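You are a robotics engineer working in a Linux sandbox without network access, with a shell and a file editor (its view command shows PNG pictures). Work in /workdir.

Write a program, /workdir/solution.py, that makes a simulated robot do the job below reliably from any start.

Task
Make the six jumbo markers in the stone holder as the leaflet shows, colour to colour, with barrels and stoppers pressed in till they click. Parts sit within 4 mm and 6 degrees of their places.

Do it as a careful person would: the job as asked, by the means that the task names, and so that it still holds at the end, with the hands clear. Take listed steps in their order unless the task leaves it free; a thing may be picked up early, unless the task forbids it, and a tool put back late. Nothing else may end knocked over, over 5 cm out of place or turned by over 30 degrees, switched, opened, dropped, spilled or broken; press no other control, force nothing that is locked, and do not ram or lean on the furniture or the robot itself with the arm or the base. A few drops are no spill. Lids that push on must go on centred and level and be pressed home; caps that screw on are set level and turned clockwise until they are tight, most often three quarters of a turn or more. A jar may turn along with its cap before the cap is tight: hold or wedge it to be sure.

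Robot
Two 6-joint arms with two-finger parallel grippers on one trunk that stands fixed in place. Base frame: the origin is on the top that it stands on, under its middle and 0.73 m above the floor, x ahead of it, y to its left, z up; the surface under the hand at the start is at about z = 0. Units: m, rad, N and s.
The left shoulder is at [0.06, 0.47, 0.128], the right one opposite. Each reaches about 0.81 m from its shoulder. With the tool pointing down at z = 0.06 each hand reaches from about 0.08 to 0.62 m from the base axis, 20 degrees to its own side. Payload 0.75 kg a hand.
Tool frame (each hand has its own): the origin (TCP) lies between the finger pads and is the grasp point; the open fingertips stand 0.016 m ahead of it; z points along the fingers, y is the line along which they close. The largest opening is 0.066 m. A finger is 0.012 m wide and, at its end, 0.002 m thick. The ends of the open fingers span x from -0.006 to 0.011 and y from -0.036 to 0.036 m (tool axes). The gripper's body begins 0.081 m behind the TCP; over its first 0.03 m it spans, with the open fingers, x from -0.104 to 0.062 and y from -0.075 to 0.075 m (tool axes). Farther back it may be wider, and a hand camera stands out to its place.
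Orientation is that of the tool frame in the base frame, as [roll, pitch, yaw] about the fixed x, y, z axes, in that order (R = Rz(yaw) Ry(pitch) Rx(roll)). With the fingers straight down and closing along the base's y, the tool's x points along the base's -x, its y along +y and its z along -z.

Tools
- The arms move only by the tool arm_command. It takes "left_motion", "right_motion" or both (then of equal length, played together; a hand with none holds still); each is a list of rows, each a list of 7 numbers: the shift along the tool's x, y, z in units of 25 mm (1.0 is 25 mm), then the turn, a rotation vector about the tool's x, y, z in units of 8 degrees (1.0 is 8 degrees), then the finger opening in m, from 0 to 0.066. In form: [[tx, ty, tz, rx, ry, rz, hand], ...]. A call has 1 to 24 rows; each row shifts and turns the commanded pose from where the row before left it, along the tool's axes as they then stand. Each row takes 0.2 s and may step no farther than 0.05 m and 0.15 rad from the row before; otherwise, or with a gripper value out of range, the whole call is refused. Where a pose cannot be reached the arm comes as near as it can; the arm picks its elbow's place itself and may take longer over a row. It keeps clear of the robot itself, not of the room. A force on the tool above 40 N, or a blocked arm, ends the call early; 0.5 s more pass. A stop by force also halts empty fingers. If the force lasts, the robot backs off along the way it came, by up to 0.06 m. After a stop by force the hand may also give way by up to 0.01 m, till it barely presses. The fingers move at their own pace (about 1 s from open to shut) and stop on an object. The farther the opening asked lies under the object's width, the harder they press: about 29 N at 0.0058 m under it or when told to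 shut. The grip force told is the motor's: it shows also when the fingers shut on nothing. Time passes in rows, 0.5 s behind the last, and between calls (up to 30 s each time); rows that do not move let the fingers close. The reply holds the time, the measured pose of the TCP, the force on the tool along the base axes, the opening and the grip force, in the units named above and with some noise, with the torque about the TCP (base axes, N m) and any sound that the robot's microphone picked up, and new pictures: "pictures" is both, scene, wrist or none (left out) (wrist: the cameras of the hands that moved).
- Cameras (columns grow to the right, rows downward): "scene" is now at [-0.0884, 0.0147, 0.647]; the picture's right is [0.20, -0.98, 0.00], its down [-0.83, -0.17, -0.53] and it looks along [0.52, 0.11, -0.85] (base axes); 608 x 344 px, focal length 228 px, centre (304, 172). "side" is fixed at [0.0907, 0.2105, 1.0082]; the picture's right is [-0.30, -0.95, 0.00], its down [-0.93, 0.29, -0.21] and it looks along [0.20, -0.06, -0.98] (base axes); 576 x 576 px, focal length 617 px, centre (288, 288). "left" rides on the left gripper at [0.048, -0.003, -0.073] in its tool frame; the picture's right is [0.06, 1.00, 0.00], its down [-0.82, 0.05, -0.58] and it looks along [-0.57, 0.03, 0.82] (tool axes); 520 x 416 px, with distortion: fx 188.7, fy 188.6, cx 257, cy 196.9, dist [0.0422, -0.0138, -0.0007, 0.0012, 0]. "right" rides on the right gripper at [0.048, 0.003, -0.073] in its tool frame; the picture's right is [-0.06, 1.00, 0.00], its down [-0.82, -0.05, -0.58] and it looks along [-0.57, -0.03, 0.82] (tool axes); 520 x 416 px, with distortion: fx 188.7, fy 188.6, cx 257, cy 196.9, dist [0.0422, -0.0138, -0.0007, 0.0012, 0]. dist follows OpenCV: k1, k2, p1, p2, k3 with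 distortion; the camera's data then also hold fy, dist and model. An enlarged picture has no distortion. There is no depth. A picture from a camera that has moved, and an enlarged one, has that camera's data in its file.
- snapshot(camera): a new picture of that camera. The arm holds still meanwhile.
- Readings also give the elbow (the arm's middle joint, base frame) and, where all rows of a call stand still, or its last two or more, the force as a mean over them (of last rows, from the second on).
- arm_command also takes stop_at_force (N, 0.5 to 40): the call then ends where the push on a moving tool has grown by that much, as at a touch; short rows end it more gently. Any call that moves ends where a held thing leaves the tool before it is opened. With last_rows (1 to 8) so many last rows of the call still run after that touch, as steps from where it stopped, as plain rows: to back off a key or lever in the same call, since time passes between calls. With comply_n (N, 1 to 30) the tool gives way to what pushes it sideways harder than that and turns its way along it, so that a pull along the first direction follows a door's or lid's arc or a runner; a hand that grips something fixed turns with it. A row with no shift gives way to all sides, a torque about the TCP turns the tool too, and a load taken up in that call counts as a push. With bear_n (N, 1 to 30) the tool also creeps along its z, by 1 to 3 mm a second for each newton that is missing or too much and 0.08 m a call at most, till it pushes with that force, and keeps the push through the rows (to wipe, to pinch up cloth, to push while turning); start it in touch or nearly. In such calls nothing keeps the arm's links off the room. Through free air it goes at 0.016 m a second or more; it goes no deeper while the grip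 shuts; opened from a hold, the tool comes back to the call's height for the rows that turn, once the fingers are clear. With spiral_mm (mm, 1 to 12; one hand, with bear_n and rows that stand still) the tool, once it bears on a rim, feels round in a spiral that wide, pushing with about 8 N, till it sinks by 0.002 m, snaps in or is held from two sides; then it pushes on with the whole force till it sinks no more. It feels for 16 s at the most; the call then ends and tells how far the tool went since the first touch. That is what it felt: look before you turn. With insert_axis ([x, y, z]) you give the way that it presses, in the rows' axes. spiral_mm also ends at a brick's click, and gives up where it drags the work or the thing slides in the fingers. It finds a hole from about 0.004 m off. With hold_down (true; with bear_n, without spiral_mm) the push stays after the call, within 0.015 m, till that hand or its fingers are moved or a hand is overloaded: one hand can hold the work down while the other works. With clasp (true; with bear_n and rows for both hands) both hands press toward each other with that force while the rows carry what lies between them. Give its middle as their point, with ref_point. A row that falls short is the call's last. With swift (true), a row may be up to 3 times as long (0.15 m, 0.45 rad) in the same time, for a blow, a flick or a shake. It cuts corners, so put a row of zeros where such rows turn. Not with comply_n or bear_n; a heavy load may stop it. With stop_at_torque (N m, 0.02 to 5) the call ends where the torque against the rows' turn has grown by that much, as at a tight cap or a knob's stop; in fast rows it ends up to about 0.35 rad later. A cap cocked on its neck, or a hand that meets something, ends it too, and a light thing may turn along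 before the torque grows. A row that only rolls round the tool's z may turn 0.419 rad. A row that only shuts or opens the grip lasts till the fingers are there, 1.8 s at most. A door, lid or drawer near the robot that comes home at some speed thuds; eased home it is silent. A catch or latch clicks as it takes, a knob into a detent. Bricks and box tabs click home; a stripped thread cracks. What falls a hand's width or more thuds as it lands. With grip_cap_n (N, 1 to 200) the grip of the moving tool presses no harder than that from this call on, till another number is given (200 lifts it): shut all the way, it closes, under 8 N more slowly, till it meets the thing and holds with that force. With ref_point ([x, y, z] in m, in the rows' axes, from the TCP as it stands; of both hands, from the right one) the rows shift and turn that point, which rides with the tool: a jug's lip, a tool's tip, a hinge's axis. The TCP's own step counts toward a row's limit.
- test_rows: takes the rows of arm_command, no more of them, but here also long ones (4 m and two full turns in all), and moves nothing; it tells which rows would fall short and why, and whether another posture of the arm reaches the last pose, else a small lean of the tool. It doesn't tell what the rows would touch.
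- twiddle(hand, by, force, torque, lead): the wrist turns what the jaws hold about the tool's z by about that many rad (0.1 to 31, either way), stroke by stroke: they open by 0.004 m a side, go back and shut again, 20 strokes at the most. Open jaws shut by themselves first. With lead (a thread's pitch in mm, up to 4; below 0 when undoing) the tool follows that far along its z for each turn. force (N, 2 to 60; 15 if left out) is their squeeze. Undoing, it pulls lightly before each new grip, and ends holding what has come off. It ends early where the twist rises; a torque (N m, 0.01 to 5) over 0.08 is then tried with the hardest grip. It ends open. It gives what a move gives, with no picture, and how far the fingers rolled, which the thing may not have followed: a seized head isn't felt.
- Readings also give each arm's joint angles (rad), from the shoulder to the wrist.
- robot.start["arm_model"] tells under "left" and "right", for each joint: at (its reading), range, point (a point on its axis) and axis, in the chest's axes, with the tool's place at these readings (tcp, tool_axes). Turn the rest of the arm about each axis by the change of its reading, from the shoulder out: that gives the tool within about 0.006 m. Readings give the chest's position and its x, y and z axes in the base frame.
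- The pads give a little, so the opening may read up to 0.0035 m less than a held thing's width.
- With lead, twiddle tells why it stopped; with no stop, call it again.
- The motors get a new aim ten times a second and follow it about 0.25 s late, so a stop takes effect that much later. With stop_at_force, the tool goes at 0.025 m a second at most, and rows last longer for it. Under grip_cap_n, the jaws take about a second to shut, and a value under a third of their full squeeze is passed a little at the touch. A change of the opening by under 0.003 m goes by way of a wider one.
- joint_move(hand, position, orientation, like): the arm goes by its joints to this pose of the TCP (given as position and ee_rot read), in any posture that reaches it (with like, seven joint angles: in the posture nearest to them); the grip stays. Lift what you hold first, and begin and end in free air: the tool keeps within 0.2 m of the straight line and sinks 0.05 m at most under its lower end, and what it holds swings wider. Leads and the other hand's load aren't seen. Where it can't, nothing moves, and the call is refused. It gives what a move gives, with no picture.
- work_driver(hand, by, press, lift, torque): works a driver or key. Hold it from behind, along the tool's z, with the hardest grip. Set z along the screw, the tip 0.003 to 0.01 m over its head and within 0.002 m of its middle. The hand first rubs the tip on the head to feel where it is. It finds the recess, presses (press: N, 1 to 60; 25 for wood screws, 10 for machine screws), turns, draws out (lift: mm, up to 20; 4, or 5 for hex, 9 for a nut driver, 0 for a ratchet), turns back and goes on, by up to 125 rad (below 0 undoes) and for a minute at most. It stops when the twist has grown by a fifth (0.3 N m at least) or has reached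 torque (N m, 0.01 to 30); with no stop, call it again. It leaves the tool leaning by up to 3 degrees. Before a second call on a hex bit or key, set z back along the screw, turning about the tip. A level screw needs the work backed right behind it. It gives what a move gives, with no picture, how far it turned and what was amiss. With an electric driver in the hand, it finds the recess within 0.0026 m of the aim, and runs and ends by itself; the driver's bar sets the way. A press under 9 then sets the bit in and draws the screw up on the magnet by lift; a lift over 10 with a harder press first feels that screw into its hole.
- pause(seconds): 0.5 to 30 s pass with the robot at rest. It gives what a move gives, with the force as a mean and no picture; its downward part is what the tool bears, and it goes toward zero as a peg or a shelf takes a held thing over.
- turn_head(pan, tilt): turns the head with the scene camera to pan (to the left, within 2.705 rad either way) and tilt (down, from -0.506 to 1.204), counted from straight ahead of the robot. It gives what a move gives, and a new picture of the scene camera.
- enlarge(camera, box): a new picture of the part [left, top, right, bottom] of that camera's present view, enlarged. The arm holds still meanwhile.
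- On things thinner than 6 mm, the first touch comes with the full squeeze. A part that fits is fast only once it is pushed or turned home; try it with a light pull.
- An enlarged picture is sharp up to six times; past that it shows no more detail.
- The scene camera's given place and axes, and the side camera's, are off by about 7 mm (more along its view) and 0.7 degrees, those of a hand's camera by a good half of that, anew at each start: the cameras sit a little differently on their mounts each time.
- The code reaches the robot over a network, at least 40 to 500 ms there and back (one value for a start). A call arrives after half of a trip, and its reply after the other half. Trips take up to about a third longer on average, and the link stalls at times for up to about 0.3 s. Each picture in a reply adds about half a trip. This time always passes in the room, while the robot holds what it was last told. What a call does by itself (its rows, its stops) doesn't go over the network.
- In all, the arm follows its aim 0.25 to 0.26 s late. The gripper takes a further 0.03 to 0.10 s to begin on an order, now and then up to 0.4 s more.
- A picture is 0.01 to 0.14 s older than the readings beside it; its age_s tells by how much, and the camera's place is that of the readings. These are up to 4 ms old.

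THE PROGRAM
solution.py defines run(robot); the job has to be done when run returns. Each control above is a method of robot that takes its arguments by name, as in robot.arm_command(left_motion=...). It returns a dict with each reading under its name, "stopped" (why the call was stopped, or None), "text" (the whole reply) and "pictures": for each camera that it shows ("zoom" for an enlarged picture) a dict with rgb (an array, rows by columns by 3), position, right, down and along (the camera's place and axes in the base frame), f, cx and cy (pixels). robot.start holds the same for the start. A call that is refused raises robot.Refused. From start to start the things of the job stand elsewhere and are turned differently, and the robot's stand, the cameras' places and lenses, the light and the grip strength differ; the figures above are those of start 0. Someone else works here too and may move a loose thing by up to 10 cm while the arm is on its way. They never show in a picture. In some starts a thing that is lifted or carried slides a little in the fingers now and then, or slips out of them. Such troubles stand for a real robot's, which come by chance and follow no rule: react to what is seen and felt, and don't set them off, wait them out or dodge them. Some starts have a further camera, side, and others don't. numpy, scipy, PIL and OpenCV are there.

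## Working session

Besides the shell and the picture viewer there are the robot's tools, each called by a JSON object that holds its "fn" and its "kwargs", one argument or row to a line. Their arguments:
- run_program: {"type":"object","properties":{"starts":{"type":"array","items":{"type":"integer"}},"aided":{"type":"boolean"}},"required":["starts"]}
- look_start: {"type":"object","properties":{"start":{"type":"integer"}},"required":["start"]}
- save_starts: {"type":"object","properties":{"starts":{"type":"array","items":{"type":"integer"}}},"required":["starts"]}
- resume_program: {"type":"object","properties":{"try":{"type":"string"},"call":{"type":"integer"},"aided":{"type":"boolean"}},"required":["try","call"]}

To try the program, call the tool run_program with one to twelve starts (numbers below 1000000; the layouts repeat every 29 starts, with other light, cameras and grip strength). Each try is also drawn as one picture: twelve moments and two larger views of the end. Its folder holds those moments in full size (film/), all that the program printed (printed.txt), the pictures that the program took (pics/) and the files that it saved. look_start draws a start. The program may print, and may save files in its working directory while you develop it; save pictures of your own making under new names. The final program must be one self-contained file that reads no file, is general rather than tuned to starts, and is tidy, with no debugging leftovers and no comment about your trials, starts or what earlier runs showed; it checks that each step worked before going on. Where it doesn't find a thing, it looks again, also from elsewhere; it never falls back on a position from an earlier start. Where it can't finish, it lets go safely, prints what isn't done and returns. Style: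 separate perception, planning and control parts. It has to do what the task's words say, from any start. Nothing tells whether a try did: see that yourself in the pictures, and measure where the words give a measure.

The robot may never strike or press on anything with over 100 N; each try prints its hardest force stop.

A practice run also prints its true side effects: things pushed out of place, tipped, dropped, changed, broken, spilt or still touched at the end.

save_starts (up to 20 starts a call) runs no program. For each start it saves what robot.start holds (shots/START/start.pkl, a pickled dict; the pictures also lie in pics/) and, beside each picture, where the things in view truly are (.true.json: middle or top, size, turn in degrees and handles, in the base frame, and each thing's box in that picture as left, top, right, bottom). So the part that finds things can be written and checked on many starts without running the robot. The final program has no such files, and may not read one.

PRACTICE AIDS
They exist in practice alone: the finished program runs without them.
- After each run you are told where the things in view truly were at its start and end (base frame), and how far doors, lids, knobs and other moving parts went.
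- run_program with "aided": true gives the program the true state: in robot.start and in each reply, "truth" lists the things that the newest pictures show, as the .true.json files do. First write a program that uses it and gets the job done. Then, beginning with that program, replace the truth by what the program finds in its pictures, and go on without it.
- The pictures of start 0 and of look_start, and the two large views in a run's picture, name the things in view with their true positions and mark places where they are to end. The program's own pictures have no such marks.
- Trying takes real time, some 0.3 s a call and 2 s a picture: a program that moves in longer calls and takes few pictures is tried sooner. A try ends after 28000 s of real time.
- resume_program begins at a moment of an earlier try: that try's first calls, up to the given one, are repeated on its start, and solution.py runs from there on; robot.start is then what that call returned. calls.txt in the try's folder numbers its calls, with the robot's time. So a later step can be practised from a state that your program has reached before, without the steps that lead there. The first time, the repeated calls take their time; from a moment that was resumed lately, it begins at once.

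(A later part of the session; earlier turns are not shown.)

```bash
cd /workdir; cat src/g_hand.py src/h_job.py dev/dbg.py dev/rp.py dev/see.py dev/build.sh dev/tr.sh dev/sub.py
```

```text
# ======================================================================================
# Control: taking and setting parts by sight and feel
# ======================================================================================

NEAR = 0.008          # the gap at the last look
HARDEST_PRESS = 22.0  # N
TEST_PULL = 10.0      # N


class Replan(Exception):
    """A close look shows that a part does not lie as the plan took it to."""


class Hand:
    """An arm with its camera and the part that it holds."""

    def __init__(self, arm, eye, planner):
        self.arm, self.eye, self.planner, self.world = arm, eye, planner, planner.world
        self.side = arm.side
        self.held = self.in_hand = None
        self.parked = self.calibrated = False

    # ---------------------------------------------------------------- moving about

    def hull(self):
        hull = gripper_hull(max(self.arm.opening, self.arm.asked_opening))
        return np.vstack([hull, part_hull(self.held.shape, self.in_hand)]) if self.held else hull

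    def go(self, grip):
        self.parked = False
        self.arm.follow(self.planner.route(self.side, self.arm.grip, grip, self.hull()))

    def go_near(self, grip):
        self.go(self.planner.vantage(self.side, grip, self.hull()))

    def park(self):
        """Wait at the arm's own side, out of the way of the other arm and of the head's view."""
        if not self.parked:
            self.go_near(Pose((0.335, self.arm.linkage.shoulder[1], 0.25), attitude([np.sin(0.5), 0.0, -np.cos(0.5)])))
            self.parked = True

    def holding(self):
        """Whether the fingers still have the held part between them."""
        if self.held and self.arm.opening < 2 * self.held.shape.radius - 0.006:
            self.held = None
        return self.held is not None

    # ---------------------------------------------------------------- looking

    def calibrate(self):
        if not self.calibrated:
            if self.arm.asked_opening < FULLY_OPEN:
                self.arm.set_opening(FULLY_OPEN)
            self.calibrated = self.eye.calibrate(self.arm.grip, self.arm.opening)

    def look(self, block, span, settled=False, but=None):
        """Take a picture, measure the held part in it, and set the arm's readings right by a block.

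        Without a given block, the one that shows best is used if it can be.
        """
        look = self.eye.look(self.world, self.arm.grip, self.arm.opening)
        dump_look(self, look, block, span, settled)  # DEV
        if self.held:
            in_hand = look.measure_held(self.held, self.in_hand, settled)
            if in_hand is None:
                raise Trouble(f"the {self.held.name} does not show in the {self.side} hand")
            self.in_hand = in_hand
        if look.locate(block or look.clearest_block(), span, but):
            self.arm.linkage.correct(self.arm.tool, look.grip)
            note("  offset", self.side, self.arm.linkage.offset * 1000, np.degrees(rotvec_of(self.arm.linkage.grip_in_tool.R)))  # DEV
        elif block:
            raise Trouble(f"the {block.name} is not where it was")
        return look

    def refind(self, part, look, span):
        """Bring a part's pose up to date from a look; a loose one is sought farther if need be."""
        pose = look.measure(part, part.pose, span) if part.block or span < 0.01 else None
        if not pose and not part.block:
            pose = look.search(part, part.pose.p, 0.13)
        if not pose:
            part.not_at += (part.pose.p,)
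            part.put(None)
            raise Trouble(f"the {part.name} is not where it was")
        part.put(pose, part.block, part.hole)

    # ---------------------------------------------------------------- taking

    def take(self, part, grip):
        """Take a part by this grip pose and draw it out of its hole."""
        arm, shape, planned = self.arm, part.shape, part.pose
        lift = clearing_lift(shape, planned, grip.inverse() @ planned)

        def goal(gap=-lift):
            pose = part.pose
            if angle_between(pose.axis, planned.axis) > 0.25 or norm(pose.p - planned.p) > 0.025:
                raise Replan
            swing = np.eye(3) if part.upright else turn_onto(planned.axis, pose.axis)
            return grip.turned(swing, planned.p).shifted(pose.p - planned.p + (lift + gap) * UP)

        arm.asked_opening = working_opening(shape)
        self.go_near(goal(HOVER))
        self.refind(part, self.look(part.block, 0.04), 0.01)
        self.go(goal(HOVER - 0.006))
        self.refind(part, self.look(part.block, 0.012), 0.006)
        arm.lower(goal(NEAR - 0.006), PINCH, 0.003)
        self.refind(part, self.look(part.block, 0.006), 0.004)
        arm.lower(goal(), PINCH, 0.0025)
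        arm.set_opening(0.0)
        if abs(arm.opening - 2 * shape.radius + 0.0015) > 0.003:
            arm.set_opening(working_opening(shape))
            raise Trouble(f"the fingers did not close on the {part.name}")
        found = arm.grip.inverse() @ part.pose
        self.held, self.in_hand = part, Pose(found.p * (1, 0, 1), attitude(unit(found.axis * (1, 0, 1))))
        note("  took", part.name, found.p * 1000, np.degrees(slant_of(found)), found.axis)  # DEV
        in_own_seat, in_hole = part.block is self.world.holder, part.block is not None
        part.put(None)
        if in_own_seat and self.is_fast():
            self.settle_in(self.world.final_seat(part))
        elif in_hole:
            arm.shift(0.045 * UP, 0.015)

    def is_fast(self):
        """Try with a light pull whether the held part has snapped in."""
        self.arm.relax()
        height = self.arm.tool.p[2]
        for _ in range(10):
            self.arm.shift(0.004 * UP)
            if self.arm.tool.p[2] > height + 0.004:
                break
            if -self.arm.force[2] > self.arm.drag + TEST_PULL:
                return True
        return False

    # ---------------------------------------------------------------- setting

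    def put(self, grip, seat):
        """Set the held part into a seat, with the hand turned about as in this grip pose."""
        arm, part = self.arm, self.held

        def goal(gap):
            pose = self.world.final_seat(part).pose if seat.host else seat.pose
            swing = turn_onto(grip.R @ self.in_hand.axis, pose.axis)
            if norm(rotvec_of(swing)) > 0.2:
                raise Replan
            R = swing @ grip.R
            return Pose(pose.p - R @ self.in_hand.p + (seat.depth + gap) * pose.axis * (seat.depth > 0)
                        + gap * UP * (seat.depth == 0), R)

        self.go_near(goal(HOVER))
        self.look(seat.block, 0.04)
        self.go(goal(HOVER))
        look = self.look(seat.block, 0.012)
        if seat.host and seat.host.shape is BARREL:
            self.refind(seat.host, look, 0.003)
        arm.lower(goal(NEAR), self.in_hand(part.shape.tip), 0.002)
        self.look(seat.block, 0.004, settled=True)
        arm.lower(goal(0.0015), self.in_hand(part.shape.tip), 0.0008 if part.shape is STOPPER and seat.host else 0.0015)
        arrived = self.insert(goal(0.0) @ self.in_hand, seat) if seat.depth else self.touch_down()
        if not arrived and not (seat.host and part.shape.clicks and self.is_fast()):
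            arm.shift((seat.depth + 0.02) * UP, 0.015)
            raise Replan
        self.settle_in(seat)

    def insert(self, start, seat):
        """Lead the held part down from the mouth of its hole, where it has the start pose; whether it arrives."""
        arm, shape = self.arm, self.held.shape
        clicks_home, clicks = shape.clicks and seat.host, arm.clicks
        pinch = -pinch_of(self.in_hand) * UP
        for _ in range(40):
            pose = arm.grip @ self.in_hand
            depth = (start.p - pose.p) @ start.axis
            note("  depth", round(depth * 1000, 1), "push", round(arm.push, 1), "tip", (pose(shape.tip) - start(shape.tip)) * 1000, "top", (pose.p - start.p) * 1000)  # DEV
            if arm.clicks > clicks or (not clicks_home and depth > seat.depth - 0.003):
                return True
            allowed = HARDEST_PRESS if clicks_home and depth > 0.35 * seat.depth else TOUCH
            if arm.push > allowed or depth > seat.depth + 0.008:
                return False
            steered = shape.tip + (pinch - shape.tip) * np.clip(depth / 0.015, 0.0, 1.0)
            sideways = (start(steered - depth * UP) - pose(steered)) * LEVEL
            arm.shift(0.5 * sideways - (0.003 if shape is STOPPER or depth < 0.002 else 0.005) * start.axis)
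        return False

    def touch_down(self):
        for _ in range(6):
            if self.arm.push > 1.5:
                break
            self.arm.shift(-0.002 * UP)
        return True

    def settle_in(self, seat):
        """Let go of the held part in its seat, rise and see that it is there."""
        arm, part, shape = self.arm, self.held, self.held.shape
        lift = clearing_lift(shape, seat.pose, self.in_hand)
        arm.relax()
        self.held = None
        arm.set_opening(working_opening(shape))
        if seat.host:
            part.fitted = True
            if shape is not CORE:
                part.put(seat.host.pose @ Pose((FITTED_TOP[shape] - FITTED_TOP[seat.host.shape]) * UP), seat.block, seat.hole)
        elif seat.block:
            part.stand_in(seat.block, seat.hole, RACKED_TOP[shape])
        else:
            part.put(seat.pose)
        arm.shift((lift + 0.03) * UP)
        if seat.host:
            look = self.look(seat.block, 0.012, but=part)
            self.refind(part if part.local else seat.host, look, 0.006)
            note("  SEATED", part.name, (part if part.local else seat.host).local.p * 1000, (part if part.local else seat.host).local.axis)  # DEV


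# ======================================================================================
# Control: the whole job
# ======================================================================================

class Job:
    def __init__(self, robot):
        self.robot, self.world = robot, World()
        arms = [Arm(robot, side) for side in ("left", "right")]
        self.planner = Planner(self.world, {arm.side: arm.linkage for arm in arms})
        self.hands = {arm.side: Hand(arm, Eye(robot, arm.side), self.planner) for arm in arms}

    def survey(self):
        for hand in self.hands.values():
            hand.park()
            if not hand.held:
                hand.calibrate()
        view = overview(self.robot)
        dump_survey(self, view)  # DEV
        Survey(self.world, view, view.stated).update([hand.held for hand in self.hands.values()])

    def use(self, side):
        for hand in self.hands.values():
            if hand.side != side:
                hand.park()
        return self.hands[side]

    def carry(self, hand, seat):
        """Bring the held part into a seat, or if that fails, set it down somewhere."""
        part, shunned = hand.held, []
        for attempt in range(6):
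            move = self.planner.plan_held(hand.side, part, hand.in_hand, [seat], shunned) if attempt < 4 else None
            for seats in self.planner.interim_seats(part):
                move = move or self.planner.plan_held(hand.side, part, hand.in_hand, seats)
            if not move:
                break
            note("PUT", part.name, hand.side, round(move.cost, 1), "final" if move.seat.host else move.seat.pose.p)  # DEV
            try:
                return hand.put(move.grip, move.seat)
            except Replan:
                note("REPLAN put")  # DEV
                shunned += [move.grip] * (attempt > 0)
        raise Trouble(f"the {part.name} found no seat")

    def fit(self, part):
        """Bring one part into its marker."""
        shunned = {side: [] for side in self.hands}
        for _ in range(10):
            if part.fitted:
                return
            try:
                hand = next((hand for hand in self.hands.values() if hand.holding()), None)
                seat = self.world.final_seat(part)
                if not hand:
                    if not part.local:
                        raise Trouble(f"the {part.name} is not in sight")
                    move = self.planner.plan(part, shunned)
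                    note("TAKE", part.name, move.side, round(move.cost, 1), part.pose.p, part.pose.axis)  # DEV
                    hand, seat = self.use(move.side), move.seat
                    hand.take(part, move.grip)
                if hand.held:
                    self.carry(hand, seat)
            except Replan:
                note("REPLAN take")  # DEV
            except Trouble as trouble:
                note("TROUBLE", trouble)  # DEV
                print(f"{trouble}; looking again")
                dev_limit()  # DEV
                self.survey()

    def work(self):
        for shape in (BARREL, CORE, STOPPER):
            self.survey()
            for colour in range(6):
                part = self.world.parts[shape, colour]
                if self.world.host(part).fitted:
                    self.fit(part)
        self.survey()


def run(robot):
    robot = watched(robot)  # DEV
    job = Job(robot)
    try:
        job.work()
    finally:
        saveall()  # DEV
        missing = [part.name for part in job.world.parts.values() if not part.fitted]
        print("Not fitted: " + ", ".join(missing) if missing else "All six markers are made.")
import pickle
from PIL import Image
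np.set_printoptions(precision=2, suppress=True, linewidth=200)
LOG=[]; PICS={}; VERB=[1]
LINES=[]; DUMPS=[]; CALLS=[0]
class watched:
    def __init__(s,robot): s._r=robot
    def __getattr__(s,n):
        a=getattr(s._r,n)
        if n in('start','Refused') or not callable(a): return a
        def f(**kw):
            CALLS[0]+=1; return a(**kw)
        return f
def trace(arm,rows,r):
    extra=[l for l in r['text'].split('\n') if not l.startswith(('time','left_','right_','chest','head','left joints','right joints'))]
    LINES.append(f"      [{arm.side[0]} #{CALLS[0]} t={r['time']:.1f} n={len(rows)} p={arm.tool.p*1000} e={(arm.tool.p-arm.aim.p)*1000} a={np.degrees(norm(rotvec_of(arm.tool.R@arm.aim.R.T))):.1f} f={arm.force} w={arm.opening*1000:.1f}] {r['stopped'] or ''} {' '.join(extra)}")
def note(*a): LINES.append(' '.join(str(x) for x in a))
def P_(p): return None if p is None else (p.p,p.R)
def dump_world(w):
    return dict(blocks={b.name:P_(b.pose) for b in (w.holder,*w.racks.values())},leaflet=w.leaflet,bare=w.bare_spots,
      parts={p.name:(p.block.name if p.block else None,p.hole,P_(p.local),p.fitted,p.not_at) for p in w.parts.values()})
def load_world(d):
    w=World(); B={b.name:b for b in (w.holder,*w.racks.values())}; Q=lambda x:None if x is None else Pose(*x)
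    for n,b in B.items(): b.pose=Q(d['blocks'][n])
    w.leaflet,w.bare_spots=d['leaflet'],d['bare']; w.named=dict(B)
    for p in w.parts.values():
        b,p.hole,l,p.fitted,p.not_at=d['parts'][p.name]; p.block=B.get(b); p.local=Q(l); w.named[p.name]=p
    return w
def dump_look(h,look,block,span,settled):
    LINES.append(f'  LOOK #{CALLS[0]} {h.side} span {span}')
    DUMPS.append(dict(kind='look',call=CALLS[0],world=dump_world(h.world),grip=P_(look.grip),mount=P_(look.mount),opening=h.arm.opening,held=h.held.name if h.held else None,in_hand=P_(h.in_hand),block=block.name if block else None,span=span,settled=settled,fits=[],side=h.side,offset=h.arm.linkage.offset,git=P_(h.arm.linkage.grip_in_tool),shoulder=h.arm.linkage.shoulder))
def dump_survey(job,view):
    LINES.append(f'SURVEY #{CALLS[0]}')
    DUMPS.append(dict(kind='survey',call=CALLS[0],world=dump_world(job.world),held=[h.held.name for h in job.hands.values() if h.held],fits=[]))
def shown_fit(name,view,fit,*a):
    note('   ',name,fit.count(),round(fit.share(),2),*[np.round(x,2) for x in a])
    if DUMPS: DUMPS[-1]['fits'].append((CALLS[0],name,view.pixels(fit.camera,fit.outline.points).astype(np.float32),fit.matched))
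def keep(name,pic,**kw):
    PICS[name]=dict(pic,**kw); Image.fromarray(pic['rgb']).save(name+'.png')
def saveall(): open('trace.txt','w').write('\n'.join(LINES)+'\n'); pickle.dump(DUMPS,open('dumps.pkl','wb'))
def draw(view,fits,k=2):
    im=cv2.resize(view.rgb.astype(np.uint8),None,fx=k,fy=k,interpolation=cv2.INTER_CUBIC)
    for f in fits:
        for u,m in zip(view.pixels(f.camera,f.outline.points),f.matched):
            if np.abs(u).max()<1e4: cv2.circle(im,tuple(((u+0.5)*k).astype(int)),1,(255,255,255) if m else (255,0,255),-1)
    return im
def toolR(head,tilt):
    c,s=np.cos(head),np.sin(head); z=np.array([c*np.sin(tilt),s*np.sin(tilt),-np.cos(tilt)]); y=np.array([-s,c,0]); return np.column_stack([np.cross(y,z),y,z])
def truth_world(truth):
    w=World(); T={t['name']:t for t in truth}; h=T['stone marker holder']
    w.holder.pose=on_table(*h['centre'][:2],np.radians(h['yaw']))
    for c in range(6): w.parts[CAP,c].stand_in(w.holder,c,FITTED_TOP[CAP])
    for shape,nm,slots in ((BARREL,'marker barrel',{4:3,0:4,2:5,1:0,5:1,3:2}),(CORE,'ink core',{2:6,4:7,0:8,5:9,3:10,1:11})):
        rack=w.racks[shape]; est=[]
        for c,i in slots.items():
            t=T.get(f'{COLOURS[c]} {nm}')
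            if t: yaw=np.radians(t['yaw']); est.append(np.array(t['centre'][:2])-turn(UP*yaw)[:2,:2]@rack.holes[i])
            w.parts[shape,c].stand_in(rack,i,RACKED_TOP[shape])
        rack.pose=on_table(*np.mean(est,0),yaw)
    for c in range(6):
        t=T.get(f'{COLOURS[c]} end stopper')
        if t: w.parts[STOPPER,c].local=Pose([*t['centre'][:2],0.021])
    return w
def saved_truth(s):
    import json,glob; T={}
    for f in glob.glob(f'/workdir/shots/{s}/pics/*.true.json'):
        j=json.load(open(f)); j=j['things'] if isinstance(j,dict) else j
        for t in j: T[t['name']]=t
    return list(T.values())
TROUBLES=[0]; MAXT=[4]
def dev_limit():
    TROUBLES[0]+=1
    if TROUBLES[0]>=MAXT[0]: raise SystemError('dev limit')
exec(open('/workdir/dev/load.py').read())
import json,sys,os
def pic(run,call):
    import glob
    calls=[int(l.split()[0]) for l in open(f'/workdir/runs/{run}/calls.txt') if l.strip().endswith('enlarge')]
    files=sorted(glob.glob(f'/workdir/runs/{run}/pics/*_zoom.json'),key=lambda f:int(os.path.basename(f).split('_')[0]))
    f=files[calls.index(call)+len(files)-len(calls)][:-5]; j=json.load(open(f+'.json')); j['rgb']=np.array(Image.open(f+'.png').convert('RGB')); return j
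_D={}
def dumps(run):
    if run not in _D: _D[run]=pickle.load(open(f'/workdir/runs/{run}/dumps.pkl','rb'))
    return _D[run]
def dump(run,call): return next(d for d in dumps(run) if d['call']==call)
def overlay(rgb,fits,k=2):
    im=cv2.resize(rgb,None,fx=k,fy=k,interpolation=cv2.INTER_CUBIC)
    for _,name,px,m in fits:
        if name.startswith('held moved') and not os.environ.get('MOVED'): continue
        for u,ok in zip(px,m):
            if np.abs(u).max()<1e4: cv2.circle(im,tuple(((u+0.5)*k).astype(int)),1,(255,255,255) if ok else (255,0,255),-1)
    return im
def relook(run,call):
    d=dump(run,call); w=load_world(d['world']); v=View(pic(run,call)); m=Pose(*d['mount']); mask_fingers(v,m,d['opening'])
    DUMPS.append(dict(fits=[])); return d,w,CloseLook(w,v,m,Pose(*d['grip']))
def resurvey(run,call):
    d=dump(run,call); t=[pic(run,call-3+i) for i in range(4)]
    v=View(dict(t[0],rgb=np.vstack([np.hstack([t[0]['rgb'],t[1]['rgb']]),np.hstack([t[2]['rgb'],t[3]['rgb']])])))
    return d,load_world(d['world']),v
def sheet(ims,cols,out,scale=1.0):
    h=max(i.shape[0] for i,_ in ims); w=max(i.shape[1] for i,_ in ims); rows=(len(ims)+cols-1)//cols
    S=np.zeros((rows*h,cols*w,3),np.uint8)
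    for n,(i,t) in enumerate(ims):
        i=i.copy(); cv2.putText(i,t,(5,int(18/scale)),0,0.55/scale,(255,255,0),max(1,int(1/scale))); S[n//cols*h:n//cols*h+i.shape[0],n%cols*w:n%cols*w+i.shape[1]]=i
    Image.fromarray(cv2.resize(S,None,fx=scale,fy=scale,interpolation=cv2.INTER_AREA)).save(out)
def world_overlay(v,w,k=1.0):
    cam=v.stated; o=world_outline(v,cam,w,w.blocks()+w.located()); return draw(v,[Fit(cam,o,np.ones(len(o),bool))],k)
exec(open('/workdir/dev/rp.py').read())
# usage: see.py cols scale run:call ...
ims=[]
for a in sys.argv[3:]:
    run,call=a.split(':'); call=int(call); d=dump(run,call)
    if d['kind']=='look': ims.append((overlay(pic(run,call)['rgb'],[f for f in d['fits'] if f[0]==call]),a))
    else:
        d,w,v=resurvey(run,call); nxt=dumps(run)[dumps(run).index(d)+1:]
        ims.append((world_overlay(v,load_world(nxt[0]['world']) if nxt else w),a))
sheet(ims,int(sys.argv[1]),'/tmp/see.png',float(sys.argv[2]))
#!/bin/bash
# usage: build.sh        -> final program (DEV lines stripped);  build.sh dev [extra files] -> with tracing
cd /workdir
if [ "$1" = dev ]; then shift; cat src/*.py dev/dbg.py "$@" > solution.py; else cat src/*.py | grep -v '# DEV$' > solution.py; fi
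python3 -m py_compile solution.py && wc -l solution.py
#!/bin/bash
# tr.sh run pattern before after
grep -v '   loose' /workdir/runs/$1/trace.txt | grep -B${3:-10} -A${4:-0} -m${5:-9} "$2" | sed 's/np.float64//g' | cut -c1-175
def sub(path, old, new, count=1):
    path='/workdir/src/'+path if not path.startswith('/') else path
    s=open(path).read(); assert old in s, (path, old); open(path,'w').write(s.replace(old,new,count))
def between(path, a, b, new):
    path='/workdir/src/'+path if not path.startswith('/') else path
    s=open(path).read(); i=s.index(a); j=s.index(b,i) if b else len(s); open(path,'w').write(s[:i]+new+s[j:])
```

```bash
cd /workdir; export OMP_NUM_THREADS=1 OPENBLAS_NUM_THREADS=1; ls runs/016_start1 | head; grep -n "LOOK\|SURVEY\|TAKE\|PUT\|TROUBLE\|REPLAN\|SEATED" runs/016_start1/trace.txt | sed 's/np.float64//g' | cut -c1-120 | head -70; python3 dev/see.py 3 0.6 016_start1:269 016_start1:272 016_start0:641 016_start0:922 016_start2:720 016_start3:824
```

```text
calls.txt
dumps.pkl
film
film.png
pics
printed.txt
solution.py
trace.txt
7:SURVEY #11
104:TAKE red barrel left 0.3 [0.29 0.3  0.14] [0. 0. 1.]
107:  LOOK #14 left span 0.04
113:  LOOK #17 left span 0.012
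123:  LOOK #23 left span 0.006
135:PUT red barrel left 0.0 final
139:  LOOK #33 left span 0.04
146:  LOOK #36 left span 0.012
156:  LOOK #41 left span 0.004
185:  LOOK #56 left span 0.012
189:  SEATED red barrel [-105.23   -0.47  142.44] [0.02 0.02 1.  ]
190:TAKE orange barrel left 0.4 [0.24 0.35 0.14] [0. 0. 1.]
193:  LOOK #59 left span 0.04
199:  LOOK #62 left span 0.012
208:  LOOK #67 left span 0.006
220:PUT orange barrel left 0.5 final
223:  LOOK #76 left span 0.04
230:  LOOK #79 left span 0.012
241:  LOOK #85 left span 0.004
273:  LOOK #102 left span 0.012
277:  SEATED orange barrel [-62.88  -1.44 143.09] [ 0.03 -0.02  1.  ]
278:TAKE yellow barrel left 0.4 [0.28 0.25 0.14] [0. 0. 1.]
281:  LOOK #105 left span 0.04
287:  LOOK #108 left span 0.012
296:  LOOK #113 left span 0.006
308:PUT yellow barrel left 0.5 final
311:  LOOK #122 left span 0.04
318:  LOOK #125 left span 0.012
329:  LOOK #131 left span 0.004
362:  LOOK #148 left span 0.012
366:  SEATED yellow barrel [-19.54  -1.1  141.75] [ 0.04 -0.    1.  ]
367:TAKE green barrel left 0.7 [0.23 0.25 0.14] [0. 0. 1.]
370:  LOOK #151 left span 0.04
376:  LOOK #154 left span 0.012
385:  LOOK #159 left span 0.006
397:PUT green barrel left 0.9 final
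400:  LOOK #168 left span 0.04
407:  LOOK #171 left span 0.012
417:  LOOK #176 left span 0.004
441:REPLAN put
442:PUT green barrel left 1.7 final
445:  LOOK #191 left span 0.04
452:  LOOK #194 left span 0.012
462:  LOOK #199 left span 0.004
497:REPLAN put
498:PUT green barrel left 2.1 final
501:  LOOK #220 left span 0.04
509:  LOOK #224 left span 0.012
518:  LOOK #228 left span 0.004
539:REPLAN put
540:PUT green barrel left 3.2 final
544:  LOOK #242 left span 0.04
552:  LOOK #246 left span 0.012
560:  LOOK #249 left span 0.004
592:  LOOK #265 left span 0.012
596:  SEATED green barrel [ 21.34   0.01 142.07] [-0.02  0.02  1.  ]
597:TAKE blue barrel left 1.1 [0.29 0.35 0.14] [0. 0. 1.]
601:  LOOK #269 left span 0.04
607:  LOOK #272 left span 0.012
609:TROUBLE the barrel rack is not where it was
612:SURVEY #279
699:TAKE blue barrel left 1.1 [0.29 0.35 0.14] [0. 0. 1.]
702:  LOOK #282 left span 0.04
704:TROUBLE the barrel rack is not where it was
707:SURVEY #289
794:TAKE blue barrel left 1.1 [0.29 0.35 0.14] [0. 0. 1.]
797:  LOOK #292 left span 0.04
799:TROUBLE the barrel rack is not where it was
802:SURVEY #299
889:TAKE blue barrel left 1.1 [0.29 0.35 0.14] [0. 0. 1.]
```

View /tmp/see.png

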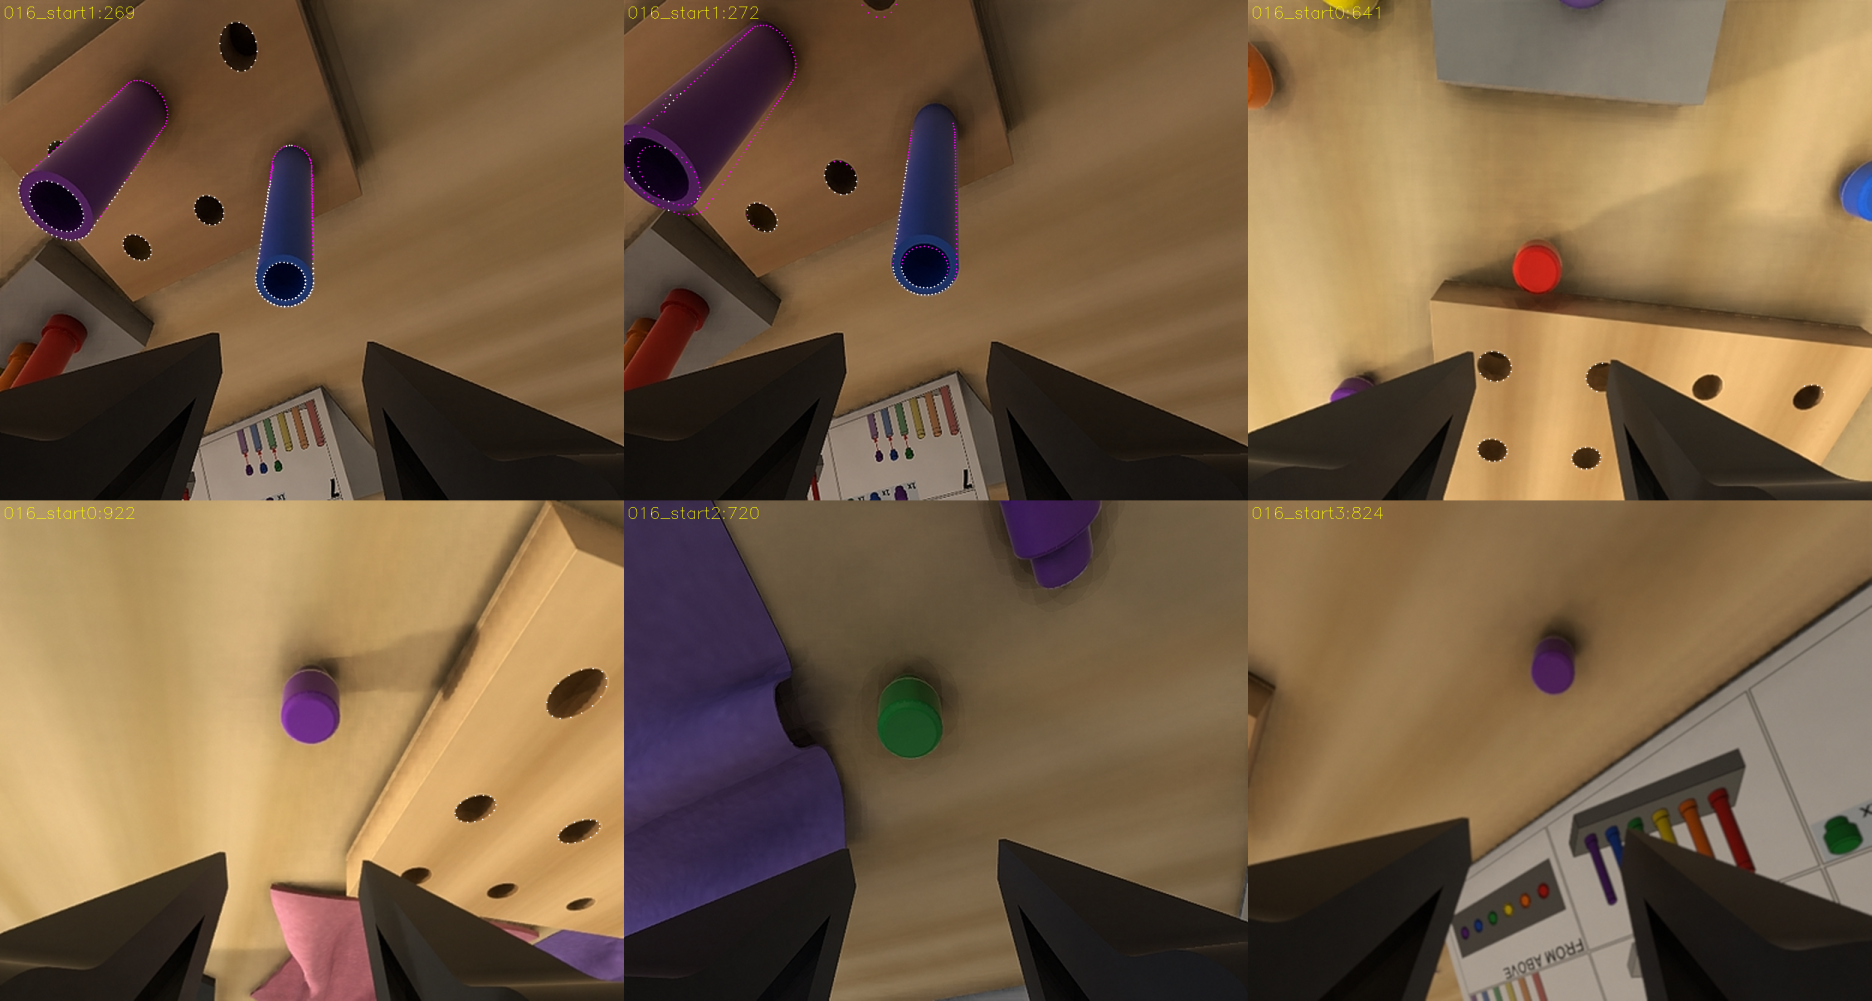

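```bash
cd /workdir; grep -n "SURVEY\|TAKE\|PUT\|TROUBLE\|REPLAN\|SEATED\|heard" runs/016_start2/trace.txt | sed 's/np.float64//g' | cut -c1-170 | sed -n 14,200p
```

```text
331:TAKE green barrel left 0.5 [0.19 0.33 0.14] [0. 0. 1.]
361:PUT green barrel left 0.6 final
410:      [l #188 t=212.6 n=1 p=[214.   40.2 132.9] e=[-0.04 -2.91 13.21] a=1.7 f=[ 0.  -1.1 10. ] w=16.7]  heard: snap
419:  SEATED green barrel [ 21.09  -0.28 139.69] [-0.05  0.    1.  ]
420:TAKE blue barrel left 0.5 [0.27 0.39 0.14] [0. 0. 1.]
450:PUT blue barrel left 0.4 final
501:      [l #235 t=263.7 n=1 p=[222.8  -0.8 132.7] e=[-2.49 -4.72 16.74] a=2.0 f=[ 0.6 -3.6 16.7] w=17.4]  heard: snap
510:  SEATED blue barrel [ 62.93  -0.23 140.71] [ 0.03 -0.01  1.  ]
511:TAKE purple barrel left 1.0 [0.21 0.37 0.14] [0. 0. 1.]
542:PUT purple barrel left 1.1 final
592:      [l #282 t=319.1 n=1 p=[230.2 -38.6 129.5] e=[-3.04 -5.82 14.08] a=1.8 f=[ 1.  -4.  13.4] w=17.6]  heard: snap
601:  SEATED purple barrel [104.13  -0.99 142.21] [ 0.02 -0.03  1.  ]
604:SURVEY #293
676:TAKE red ink core right 2.2 [ 0.31 -0.3   0.09] [0. 0. 1.]
707:PUT red ink core right 1.5 final
764:  SEATED red ink core [-105.05   -0.37  144.57] [0.03 0.01 1.  ]
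765:TAKE orange ink core right 1.1 [ 0.36 -0.3   0.09] [0. 0. 1.]
795:PUT orange ink core right 0.6 final
834:REPLAN put
835:PUT orange ink core right 0.5 final
890:  SEATED orange ink core [-62.92   0.21 142.68] [0.   0.02 1.  ]
891:TAKE yellow ink core right 0.5 [ 0.31 -0.2   0.09] [0. 0. 1.]
921:PUT yellow ink core right 0.1 final
976:  SEATED yellow ink core [-19.84   1.05 140.9 ] [0.04 0.01 1.  ]
977:TAKE green ink core right 0.5 [ 0.36 -0.25  0.09] [0. 0. 1.]
1007:PUT green ink core right 0.1 final
1063:  SEATED green ink core [ 22.4   -0.67 141.65] [ 0.03 -0.01  1.  ]
1064:TAKE blue ink core right 0.2 [ 0.31 -0.25  0.09] [0. 0. 1.]
1094:PUT blue ink core right 0.1 final
1149:  SEATED blue ink core [ 61.27   0.92 137.88] [ 0.01 -0.    1.  ]
1150:TAKE purple ink core right 0.2 [ 0.36 -0.2   0.09] [0. 0. 1.]
1180:PUT purple ink core right 0.1 final
1234:  SEATED purple ink core [104.81  -0.35 141.33] [-0.02  0.01  1.  ]
1237:SURVEY #580
1309:TAKE red stopper left 0.3 [ 0.39 -0.04  0.02] [0. 0. 1.]
1339:PUT red stopper left 0.0 final
1390:      [l #622 t=722.4 n=1 p=[185.8 166.8 154.7] e=[ 1.79 -6.31 15.12] a=3.0 f=[ 1.3 -2.6 16.1] w=17.9]  heard: snap
1399:  SEATED red stopper [-100.58    1.63  152.02] [-0.01  0.01  1.  ]
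1400:TAKE orange stopper right 1.6 [ 0.33 -0.16  0.02] [-0.  0.  1.]
1466:PUT orange stopper right 0.6 final
1516:      [r #671 t=789.4 n=1 p=[194.  120.8 157.5] e=[ 1.48  0.22 -1.34] a=0.5 f=[1.1 5.6 4.8] w=17.6]  heard: snap
1525:  SEATED orange stopper [-60.9   -0.46 156.14] [0.01 0.01 1.  ]
1526:TAKE yellow stopper left 0.0 [ 0.35 -0.02  0.02] [-0.01 -0.    1.  ]
1557:PUT yellow stopper left 0.0 final
1597:      [l #711 t=838.6 n=1 p=[204.1  86.6 155.7] e=[ 0.48 -0.81  7.99] a=1.2 f=[-0.7 -0.1  6.5] w=17.5]  heard: snap
1606:  SEATED yellow stopper [-18.72  -0.31 153.54] [0. 0. 1.]
1607:TAKE green stopper right 0.3 [ 0.48 -0.31  0.02] [ 0. -0.  1.]
1620:TROUBLE the green stopper is not where it was
1623:SURVEY #727
1642:TAKE green stopper right 0.3 [ 0.48 -0.31  0.02] [-0. -0.  1.]
1672:PUT green stopper right 0.1 final
1739:      [r #775 t=924.9 n=1 p=[210.8  34.6 151.9] e=[-0.9 -2.3  0.4] a=0.7 f=[-0.7 -3.4 -2. ] w=18.0]  heard: snap
1752:  SEATED green stopper [ 21.11   0.77 152.46] [-0.02  0.02  1.  ]
1753:TAKE blue stopper right 0.0 [0.38 0.02 0.02] [ 0. -0.  1.]
1784:PUT blue stopper right 0.0 final
1831:      [r #826 t=978.7 n=1 p=[221.2  -3.2 158.5] e=[1.78 0.73 7.02] a=1.0 f=[0.2 0.9 8.7] w=17.6]  heard: snap
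1840:  SEATED blue stopper [ 62.25   0.47 152.67] [ 0.01 -0.    1.  ]
1841:TAKE purple stopper right 4.5 [ 0.44 -0.26  0.01] [-0.99 -0.11  0.  ]
1874:PUT purple stopper right 2.8 final
1915:      [r #869 t=1034.1 n=1 p=[231.6 -47.4 155.7] e=[ 2.21 -0.45  6.91] a=0.6 f=[-0.4 -0.8  7.4] w=17.7]  heard: snap
1924:  SEATED purple stopper [105.16  -0.13 152.88] [ 0.   -0.01  1.  ]
1927:SURVEY #880
```

```bash
cd /workdir; sed -n 1672,1753p runs/016_start2/trace.txt | sed 's/np.float64//g' | cut -c1-170; sed -n 1490,1525p runs/016_start2/trace.txt | sed 's/np.float64//g' | cut -c1-170
```

```text
PUT green stopper right 0.1 final
      [r #743 t=891.7 n=7 p=[ 475.8 -306.5  200.3] e=[ -1.8    0.1  -10.54] a=1.3 f=[ 1.4  1.6 -2.6] w=17.5]  
      [r #744 t=895.3 n=14 p=[212.2  30.8 209.1] e=[ 2.28 -3.22 -1.77] a=0.5 f=[-1.6 -6.4 -1.5] w=17.5]  
  LOOK #745 right span 0.04
    held kept green stopper 42 0.86 [-3.45 -0.08  7.07] 26.18 [ 5.82 -0.06 25.92]
    held moved green stopper 29 0.62 [3.52 0.25 0.37] 7.6 [ 6.3   0.2  21.18]
    locate holder 277 0.51 [ 1.53  6.42 -6.18] [-0.4   0.31  0.44]
  offset right [-2.85  9.24  0.18] [-0.36 -0.69  2.68]
      [r #746 t=897.2 n=1 p=[214.1  34.2 201.3] e=[ 3.36  0.29 -7.88] a=1.2 f=[1.8 7.2 1.9] w=17.5]  
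      [r #747 t=898.1 n=1 p=[214.6  33.7 195.4] e=[ 3.86 -0.21 -8.72] a=1.1 f=[2.1 7.2 1.8] w=17.5]  
  LOOK #748 right span 0.012
    held kept green stopper 39 0.81 [-3.46 -0.1   7.04] 26.4 [ 5.88 -0.07 25.85]
    held moved green stopper 31 0.66 [ 4.19  0.31 -0.32] 6.1 [ 6.42  0.26 20.56]
    locate holder 304 0.54 [-0.05  0.57  0.39] [-0.18  0.13 -0.14]
  offset right [-2.84  9.62  0.3 ] [-0.37 -0.48  2.83]
    measure green barrel 151 0.84 [-0.41  0.44  2.49] [0.01 0.02 1.  ]
      [r #749 t=900.3 n=1 p=[210.4  33.7 194.5] e=[ 2.84 -3.   -1.12] a=0.5 f=[-1.1 -5.5 -0.9] w=17.5]  
      [r #750 t=901.2 n=1 p=[210.6  35.4 185.6] e=[ 2.56 -3.9  -1.91] a=0.6 f=[-1.4 -7.5 -1.6] w=17.5]  
      [r #751 t=902.3 n=1 p=[209.6  36.7 183. ] e=[ 1.28 -3.69 -1.25] a=0.7 f=[-1.1 -5.5 -1.1] w=17.5]  
      [r #752 t=903.2 n=1 p=[210.1  38.1 182.2] e=[ 0.59 -2.3  -0.05] a=0.6 f=[-1.2 -2.6  1.4] w=17.5]  
      [r #753 t=904.1 n=1 p=[210.2  38.1 180.6] e=[-0.04 -0.95  0.35] a=0.5 f=[0.5 1.7 3.1] w=17.5]  
  lowered 0 [ 0.7  -1.52 -0.92]
  LOOK #754 right span 0.004
    held kept green stopper 31 0.65 [-3.46 -0.1   7.04] 26.4 [ 5.88 -0.07 25.85]
    held moved green stopper 17 0.53 [1.91 0.09 5.23] -5.32 [-0.03  0.11 26.14]
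    locate holder 251 0.49 [-0.6  -0.05  0.14] [ 0.02 -0.03 -0.14]
  offset right [-3.26  9.53  0.48] [-0.29 -0.51  2.95]
      [r #755 t=906.3 n=1 p=[210.4  37.7 176.2] e=[-0.75  0.07  0.12] a=0.6 f=[0.  1.2 2. ] w=17.5]  
      [r #756 t=907.2 n=1 p=[210.7  36.6 172.4] e=[-1.13  0.04 -1.68] a=0.7 f=[0.  2.8 1.7] w=17.5]  
  lowered 0 [0.51 0.01 0.62]
  depth -0.9 push -0.3 tip [-0.49  0.02  0.88] top [-0.52  0.1   0.88]
      [r #757 t=908.1 n=1 p=[210.9  35.9 169. ] e=[-1.14 -0.59 -2.08] a=0.7 f=[-0.2  2.4  2.2] w=17.5]  
  depth 2.5 push 0.2 tip [-0.27 -0.68 -2.52] top [-0.32 -0.6  -2.52]
      [r #758 t=909.1 n=1 p=[211.   36.2 167.8] e=[-1.12 -0.53 -0.28] a=0.6 f=[0.7 2.3 2.3] w=17.5]  
  depth 3.7 push 0.3 tip [-0.15 -0.3  -3.71] top [-0.21 -0.28 -3.71]
      [r #759 t=910.0 n=1 p=[211.1  36.4 165.7] e=[-1.04 -0.37  0.62] a=0.6 f=[0.3 1.3 3.2] w=17.5]  
  depth 5.8 push 1.2 tip [-0.06 -0.01 -5.8 ] top [-0.12 -0.06 -5.8 ]
      [r #760 t=910.9 n=1 p=[211.8  37.1 165.7] e=[-0.3   0.44  3.62] a=0.7 f=[0.3 3.3 5.2] w=17.5]  
  depth 5.8 push 3.2 tip [ 0.7   0.82 -5.78] top [ 0.6   0.67 -5.78]
      [r #761 t=911.9 n=1 p=[212.1  38.2 165.3] e=[0.41 2.06 6.22] a=1.1 f=[ 0.4  4.4 10.7] w=17.5]  
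  depth 6.1 push 8.7 tip [ 1.09  2.18 -6.14] top [ 0.92  1.84 -6.14]
      [r #762 t=912.8 n=1 p=[212.   38.  165.3] e=[0.9  3.03 9.22] a=1.6 f=[ 1.4  3.9 12.1] w=17.5]  
  depth 6.1 push 10.1 tip [ 1.04  2.23 -6.11] top [ 0.83  1.69 -6.1 ]
      [r #763 t=913.7 n=1 p=[212.1  37.2 165.3] e=[ 1.57  3.4  12.22] a=1.9 f=[ 2.2  4.6 12.8] w=17.5]  
  depth 6.0 push 10.8 tip [ 1.22  1.55 -6.09] top [ 0.95  0.93 -6.08]
      [r #764 t=914.7 n=1 p=[212.1  36.5 165.2] e=[ 2.22  3.51 15.12] a=2.1 f=[ 0.6  4.3 14.8] w=17.5]  
  depth 6.1 push 12.8 tip [ 1.25  0.99 -6.17] top [ 0.96  0.26 -6.16]
      [r #765 t=915.6 n=1 p=[212.   36.1 165.1] e=[ 2.77  3.63 18.01] a=2.5 f=[ 0.8  4.  16. ] w=17.5]  
  depth 6.2 push 14.0 tip [ 1.19  0.78 -6.24] top [ 0.87 -0.1  -6.23]
      [r #766 t=916.5 n=1 p=[212.   36.1 165. ] e=[ 3.4   4.03 20.91] a=2.9 f=[-0.5  2.5 17.5] w=17.5]  
  depth 6.3 push 15.5 tip [ 1.28  0.95 -6.3 ] top [ 0.89 -0.05 -6.3 ]
      [r #767 t=917.5 n=1 p=[211.9  36.5 163.7] e=[ 3.96  4.88 22.61] a=3.4 f=[ 0.9  3.8 18.6] w=17.5]  
  depth 7.5 push 16.6 tip [ 1.19  1.61 -7.56] top [ 0.8   0.41 -7.57]
      [r #768 t=918.4 n=1 p=[211.7  36.8 162.5] e=[ 4.37  5.92 24.41] a=3.8 f=[ 1.   5.2 19.5] w=17.5]  
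  depth 8.7 push 17.5 tip [ 1.05  2.09 -8.72] top [ 0.62  0.75 -8.74]
      [r #769 t=919.3 n=1 p=[211.   35.1 156.8] e=[ 4.2   5.15 21.71] a=3.3 f=[ 1.5  5.1 16.4] w=17.5]  
  depth 14.5 push 14.4 tip [  0.29   0.15 -14.47] top [ -0.1   -1.01 -14.48]
      [r #770 t=920.3 n=1 p=[211.5  35.7 156.7] e=[ 4.83  5.64 24.61] a=3.6 f=[ 2.   3.3 18.6] w=17.5]  
  depth 14.6 push 16.6 tip [  0.86   0.88 -14.54] top [  0.42  -0.38 -14.55]
      [r #771 t=921.2 n=1 p=[211.9  37.1 156.6] e=[ 5.64  7.27 27.51] a=4.1 f=[ 2.8  4.3 20.8] w=17.5]  
  depth 14.6 push 18.8 tip [  1.37   2.5  -14.6 ] top [  0.85   1.07 -14.61]
      [r #772 t=922.1 n=1 p=[211.7  36.7 156.2] e=[ 6.07  7.85 30.11] a=4.5 f=[ 2.4  5.8 22.3] w=17.5]  
  depth 15.0 push 20.3 tip [  1.23   2.29 -14.96] top [  0.65   0.72 -14.98]
      [r #773 t=923.1 n=1 p=[211.7  37.2 154.9] e=[ 6.62  9.16 31.81] a=4.9 f=[ 2.8  6.1 23.3] w=17.8]  
  depth 16.2 push 21.3 tip [  1.27   2.98 -16.22] top [  0.66   1.27 -16.25]
      [r #774 t=924.0 n=1 p=[211.7  36.9 153.5] e=[ 7.17  9.98 33.41] a=5.1 f=[ 2.1  6.1 22.4] w=18.1]  
  depth 17.6 push 20.4 tip [  1.29   2.76 -17.6 ] top [  0.67   0.98 -17.64]
      [r #775 t=924.9 n=1 p=[210.8  34.6 151.9] e=[-0.9 -2.3  0.4] a=0.7 f=[-0.7 -3.4 -2. ] w=18.0]  heard: snap
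      [r #776 t=925.9 n=1 p=[210.8  34.4 151.9] e=[-0.9 -2.5 -3.6] a=0.7 f=[-0.5 -4.8 -4.2] w=18.0]  
      [r #777 t=926.8 n=1 p=[210.6  33.4 151.9] e=[-1.1 -3.5 -7.6] a=1.0 f=[-1.2 -4.4 -8.1] w=18.0]  
      [r #778 t=927.7 n=1 p=[210.5  33.  152.1] e=[ -1.2  -3.9 -11.4] a=1.4 f=[ -1.1  -4.2 -10.9] w=17.8]  
      [r #779 t=928.7 n=1 p=[209.9  31.5 152.5] e=[ -1.8  -5.4 -15. ] a=2.0 f=[ -1.9  -6.1 -11.8] w=17.8]  
      [r #780 t=929.6 n=1 p=[210.   31.1 154.5] e=[ -1.7  -5.8 -17. ] a=2.3 f=[ -2.5  -7.9 -12.1] w=17.8]  
      [r #781 t=930.5 n=1 p=[210.6  32.8 154.7] e=[0.6 1.7 2.2] a=0.7 f=[0.6 5.7 8. ] w=17.8]  
      [r #782 t=932.5 n=1 p=[210.3  32.2 154.3] e=[0.3 1.1 1.8] a=0.6 f=[-0.5 -1.2  0.6] w=33.9]  
      [r #783 t=933.4 n=1 p=[209.1  29.5 177.5] e=[ -0.9   -1.6  -17.26] a=1.9 f=[ 0.3  1.8 -2.3] w=33.9]  
  LOOK #784 right span 0.012
    locate holder 259 0.53 [2.86 4.95 0.38] [-0.23  0.37  0.33]
  offset right [-1.09 14.42  0.45] [-0.7  -0.2   2.76]
    measure green stopper 45 0.94 [ 1.38  0.88 -3.68] [0.01 0.02 1.  ]
  SEATED green stopper [ 21.11   0.77 152.46] [-0.02  0.02  1.  ]
TAKE blue stopper right 0.0 [0.38 0.02 0.02] [ 0. -0.  1.]
    locate holder 197 0.51 [-0.61  0.97 -1.06] [-0.07  0.02 -0.28]
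  offset right [-3.57  2.67  6.57] [-0.04 -0.97  3.74]
      [r #656 t=775.4 n=1 p=[192.8 121.3 172.2] e=[ 0.94 -0.62 -6.09] a=0.9 f=[2.5 5.  1.9] w=17.6]  
      [r #657 t=776.3 n=1 p=[192.9 121.6 170.7] e=[ 0.67 -0.19 -5.59] a=0.8 f=[0.4 5.1 2.9] w=17.6]  
  lowered 0 [ 0.62 -0.6  -0.95]
      [r #658 t=777.3 n=1 p=[192.8 120.5 186.8] e=[  0.26  -0.99 -13.49] a=1.4 f=[-0.5 -1.8 -3.4] w=17.6]  
      [r #659 t=778.2 n=1 p=[191.7 122.6 175. ] e=[ -1.47   1.72 -15.76] a=1.7 f=[ 2.  11.5  0.9] w=17.6]  
      [r #660 t=779.1 n=1 p=[193.9 119.5 172.7] e=[ -0.95   0.49 -15.14] a=1.6 f=[ 1.9 10.9  1.1] w=17.6]  
      [r #661 t=780.1 n=1 p=[194.  119.8 171.9] e=[ -0.71   0.31 -13.94] a=1.4 f=[ 2.6 10.3  1.9] w=17.6]  
      [r #662 t=781.0 n=1 p=[193.7 119.8 170.9] e=[ -0.81   0.03 -12.94] a=1.3 f=[2.1 8.8 1.1] w=17.6]  
      [r #663 t=781.9 n=1 p=[193.8 120.3 171. ] e=[ -0.65   0.27 -10.84] a=1.2 f=[1.8 7.5 0.2] w=17.6]  
      [r #664 t=782.9 n=1 p=[193.8 120.3 170.4] e=[-0.54  0.31 -9.44] a=1.1 f=[0.8 7.2 0.4] w=17.6]  
  lowered 1 [-0.29 -0.12 -0.78]
  depth -2.3 push -1.6 tip [0.31 0.11 2.28] top [ 0.27 -0.02  2.28]
      [r #665 t=783.8 n=1 p=[193.8 120.2 168.5] e=[-0.37  0.25 -8.34] a=1.0 f=[1.6 5.2 1.2] w=17.6]  
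  depth -0.4 push -0.8 tip [0.32 0.06 0.39] top [ 0.27 -0.1   0.39]
      [r #666 t=784.7 n=1 p=[194.  120.4 166.9] e=[ 0.02  0.46 -6.94] a=0.9 f=[1.  6.2 1.1] w=17.6]  
  depth 1.2 push -0.9 tip [ 0.53  0.32 -1.2 ] top [ 0.47  0.11 -1.2 ]
      [r #667 t=785.7 n=1 p=[193.8 119.5 162.6] e=[ 0.12 -0.32 -8.24] a=1.0 f=[0.8 7.4 1.9] w=17.6]  
  depth 5.5 push -0.1 tip [ 0.32 -0.64 -5.51] top [ 0.27 -0.8  -5.51]
      [r #668 t=786.6 n=1 p=[193.9 119.5 161. ] e=[ 0.44 -0.71 -6.84] a=0.9 f=[1.9 5.6 0.7] w=17.6]  
  depth 7.1 push -1.3 tip [ 0.43 -0.58 -7.1 ] top [ 0.37 -0.79 -7.1 ]
      [r #669 t=787.5 n=1 p=[194.  120.1 161.1] e=[ 0.81 -0.49 -3.74] a=0.6 f=[1.1 4.6 1.1] w=17.6]  
  depth 7.0 push -0.9 tip [ 0.55  0.16 -6.97] top [ 0.48 -0.15 -6.98]
      [r #670 t=788.5 n=1 p=[194.  120.2 158.8] e=[ 1.15 -0.41 -3.04] a=0.5 f=[1.5 4.4 1.8] w=17.6]  
  depth 9.2 push -0.2 tip [ 0.55  0.38 -9.25] top [ 0.48 -0.02 -9.26]
      [r #671 t=789.4 n=1 p=[194.  120.8 157.5] e=[ 1.48  0.22 -1.34] a=0.5 f=[1.1 5.6 4.8] w=17.6]  heard: snap
  depth 10.5 push 2.8 tip [  0.58   1.03 -10.54] top [  0.49   0.59 -10.55]
      [r #672 t=790.3 n=1 p=[194.1 121.4 157.3] e=[0.1 0.6 1.8] a=0.5 f=[0.5 5.  6.7] w=17.4]  
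      [r #673 t=791.9 n=1 p=[194.1 121.4 157.4] e=[0.1 0.6 1.9] a=0.5 f=[-0.4 -1.9  0. ] w=34.4]  
      [r #674 t=792.9 n=1 p=[194.3 119.9 184.4] e=[  0.3   -0.9  -11.71] a=1.4 f=[-0.8 -2.9 -3.1] w=34.4]  
  LOOK #675 right span 0.012
    locate holder 151 0.44 [0.4  0.   0.11] [ 0.06 -0.5   0.58]
  offset right [-3.63  2.96  6.97] [ 0.01 -1.15  2.99]
    measure orange stopper 45 0.94 [ 0.47  1.22 -1.91] [ 0.01 -0.01  1.  ]
  SEATED orange stopper [-60.9   -0.46 156.14] [0.01 0.01 1.  ]
```

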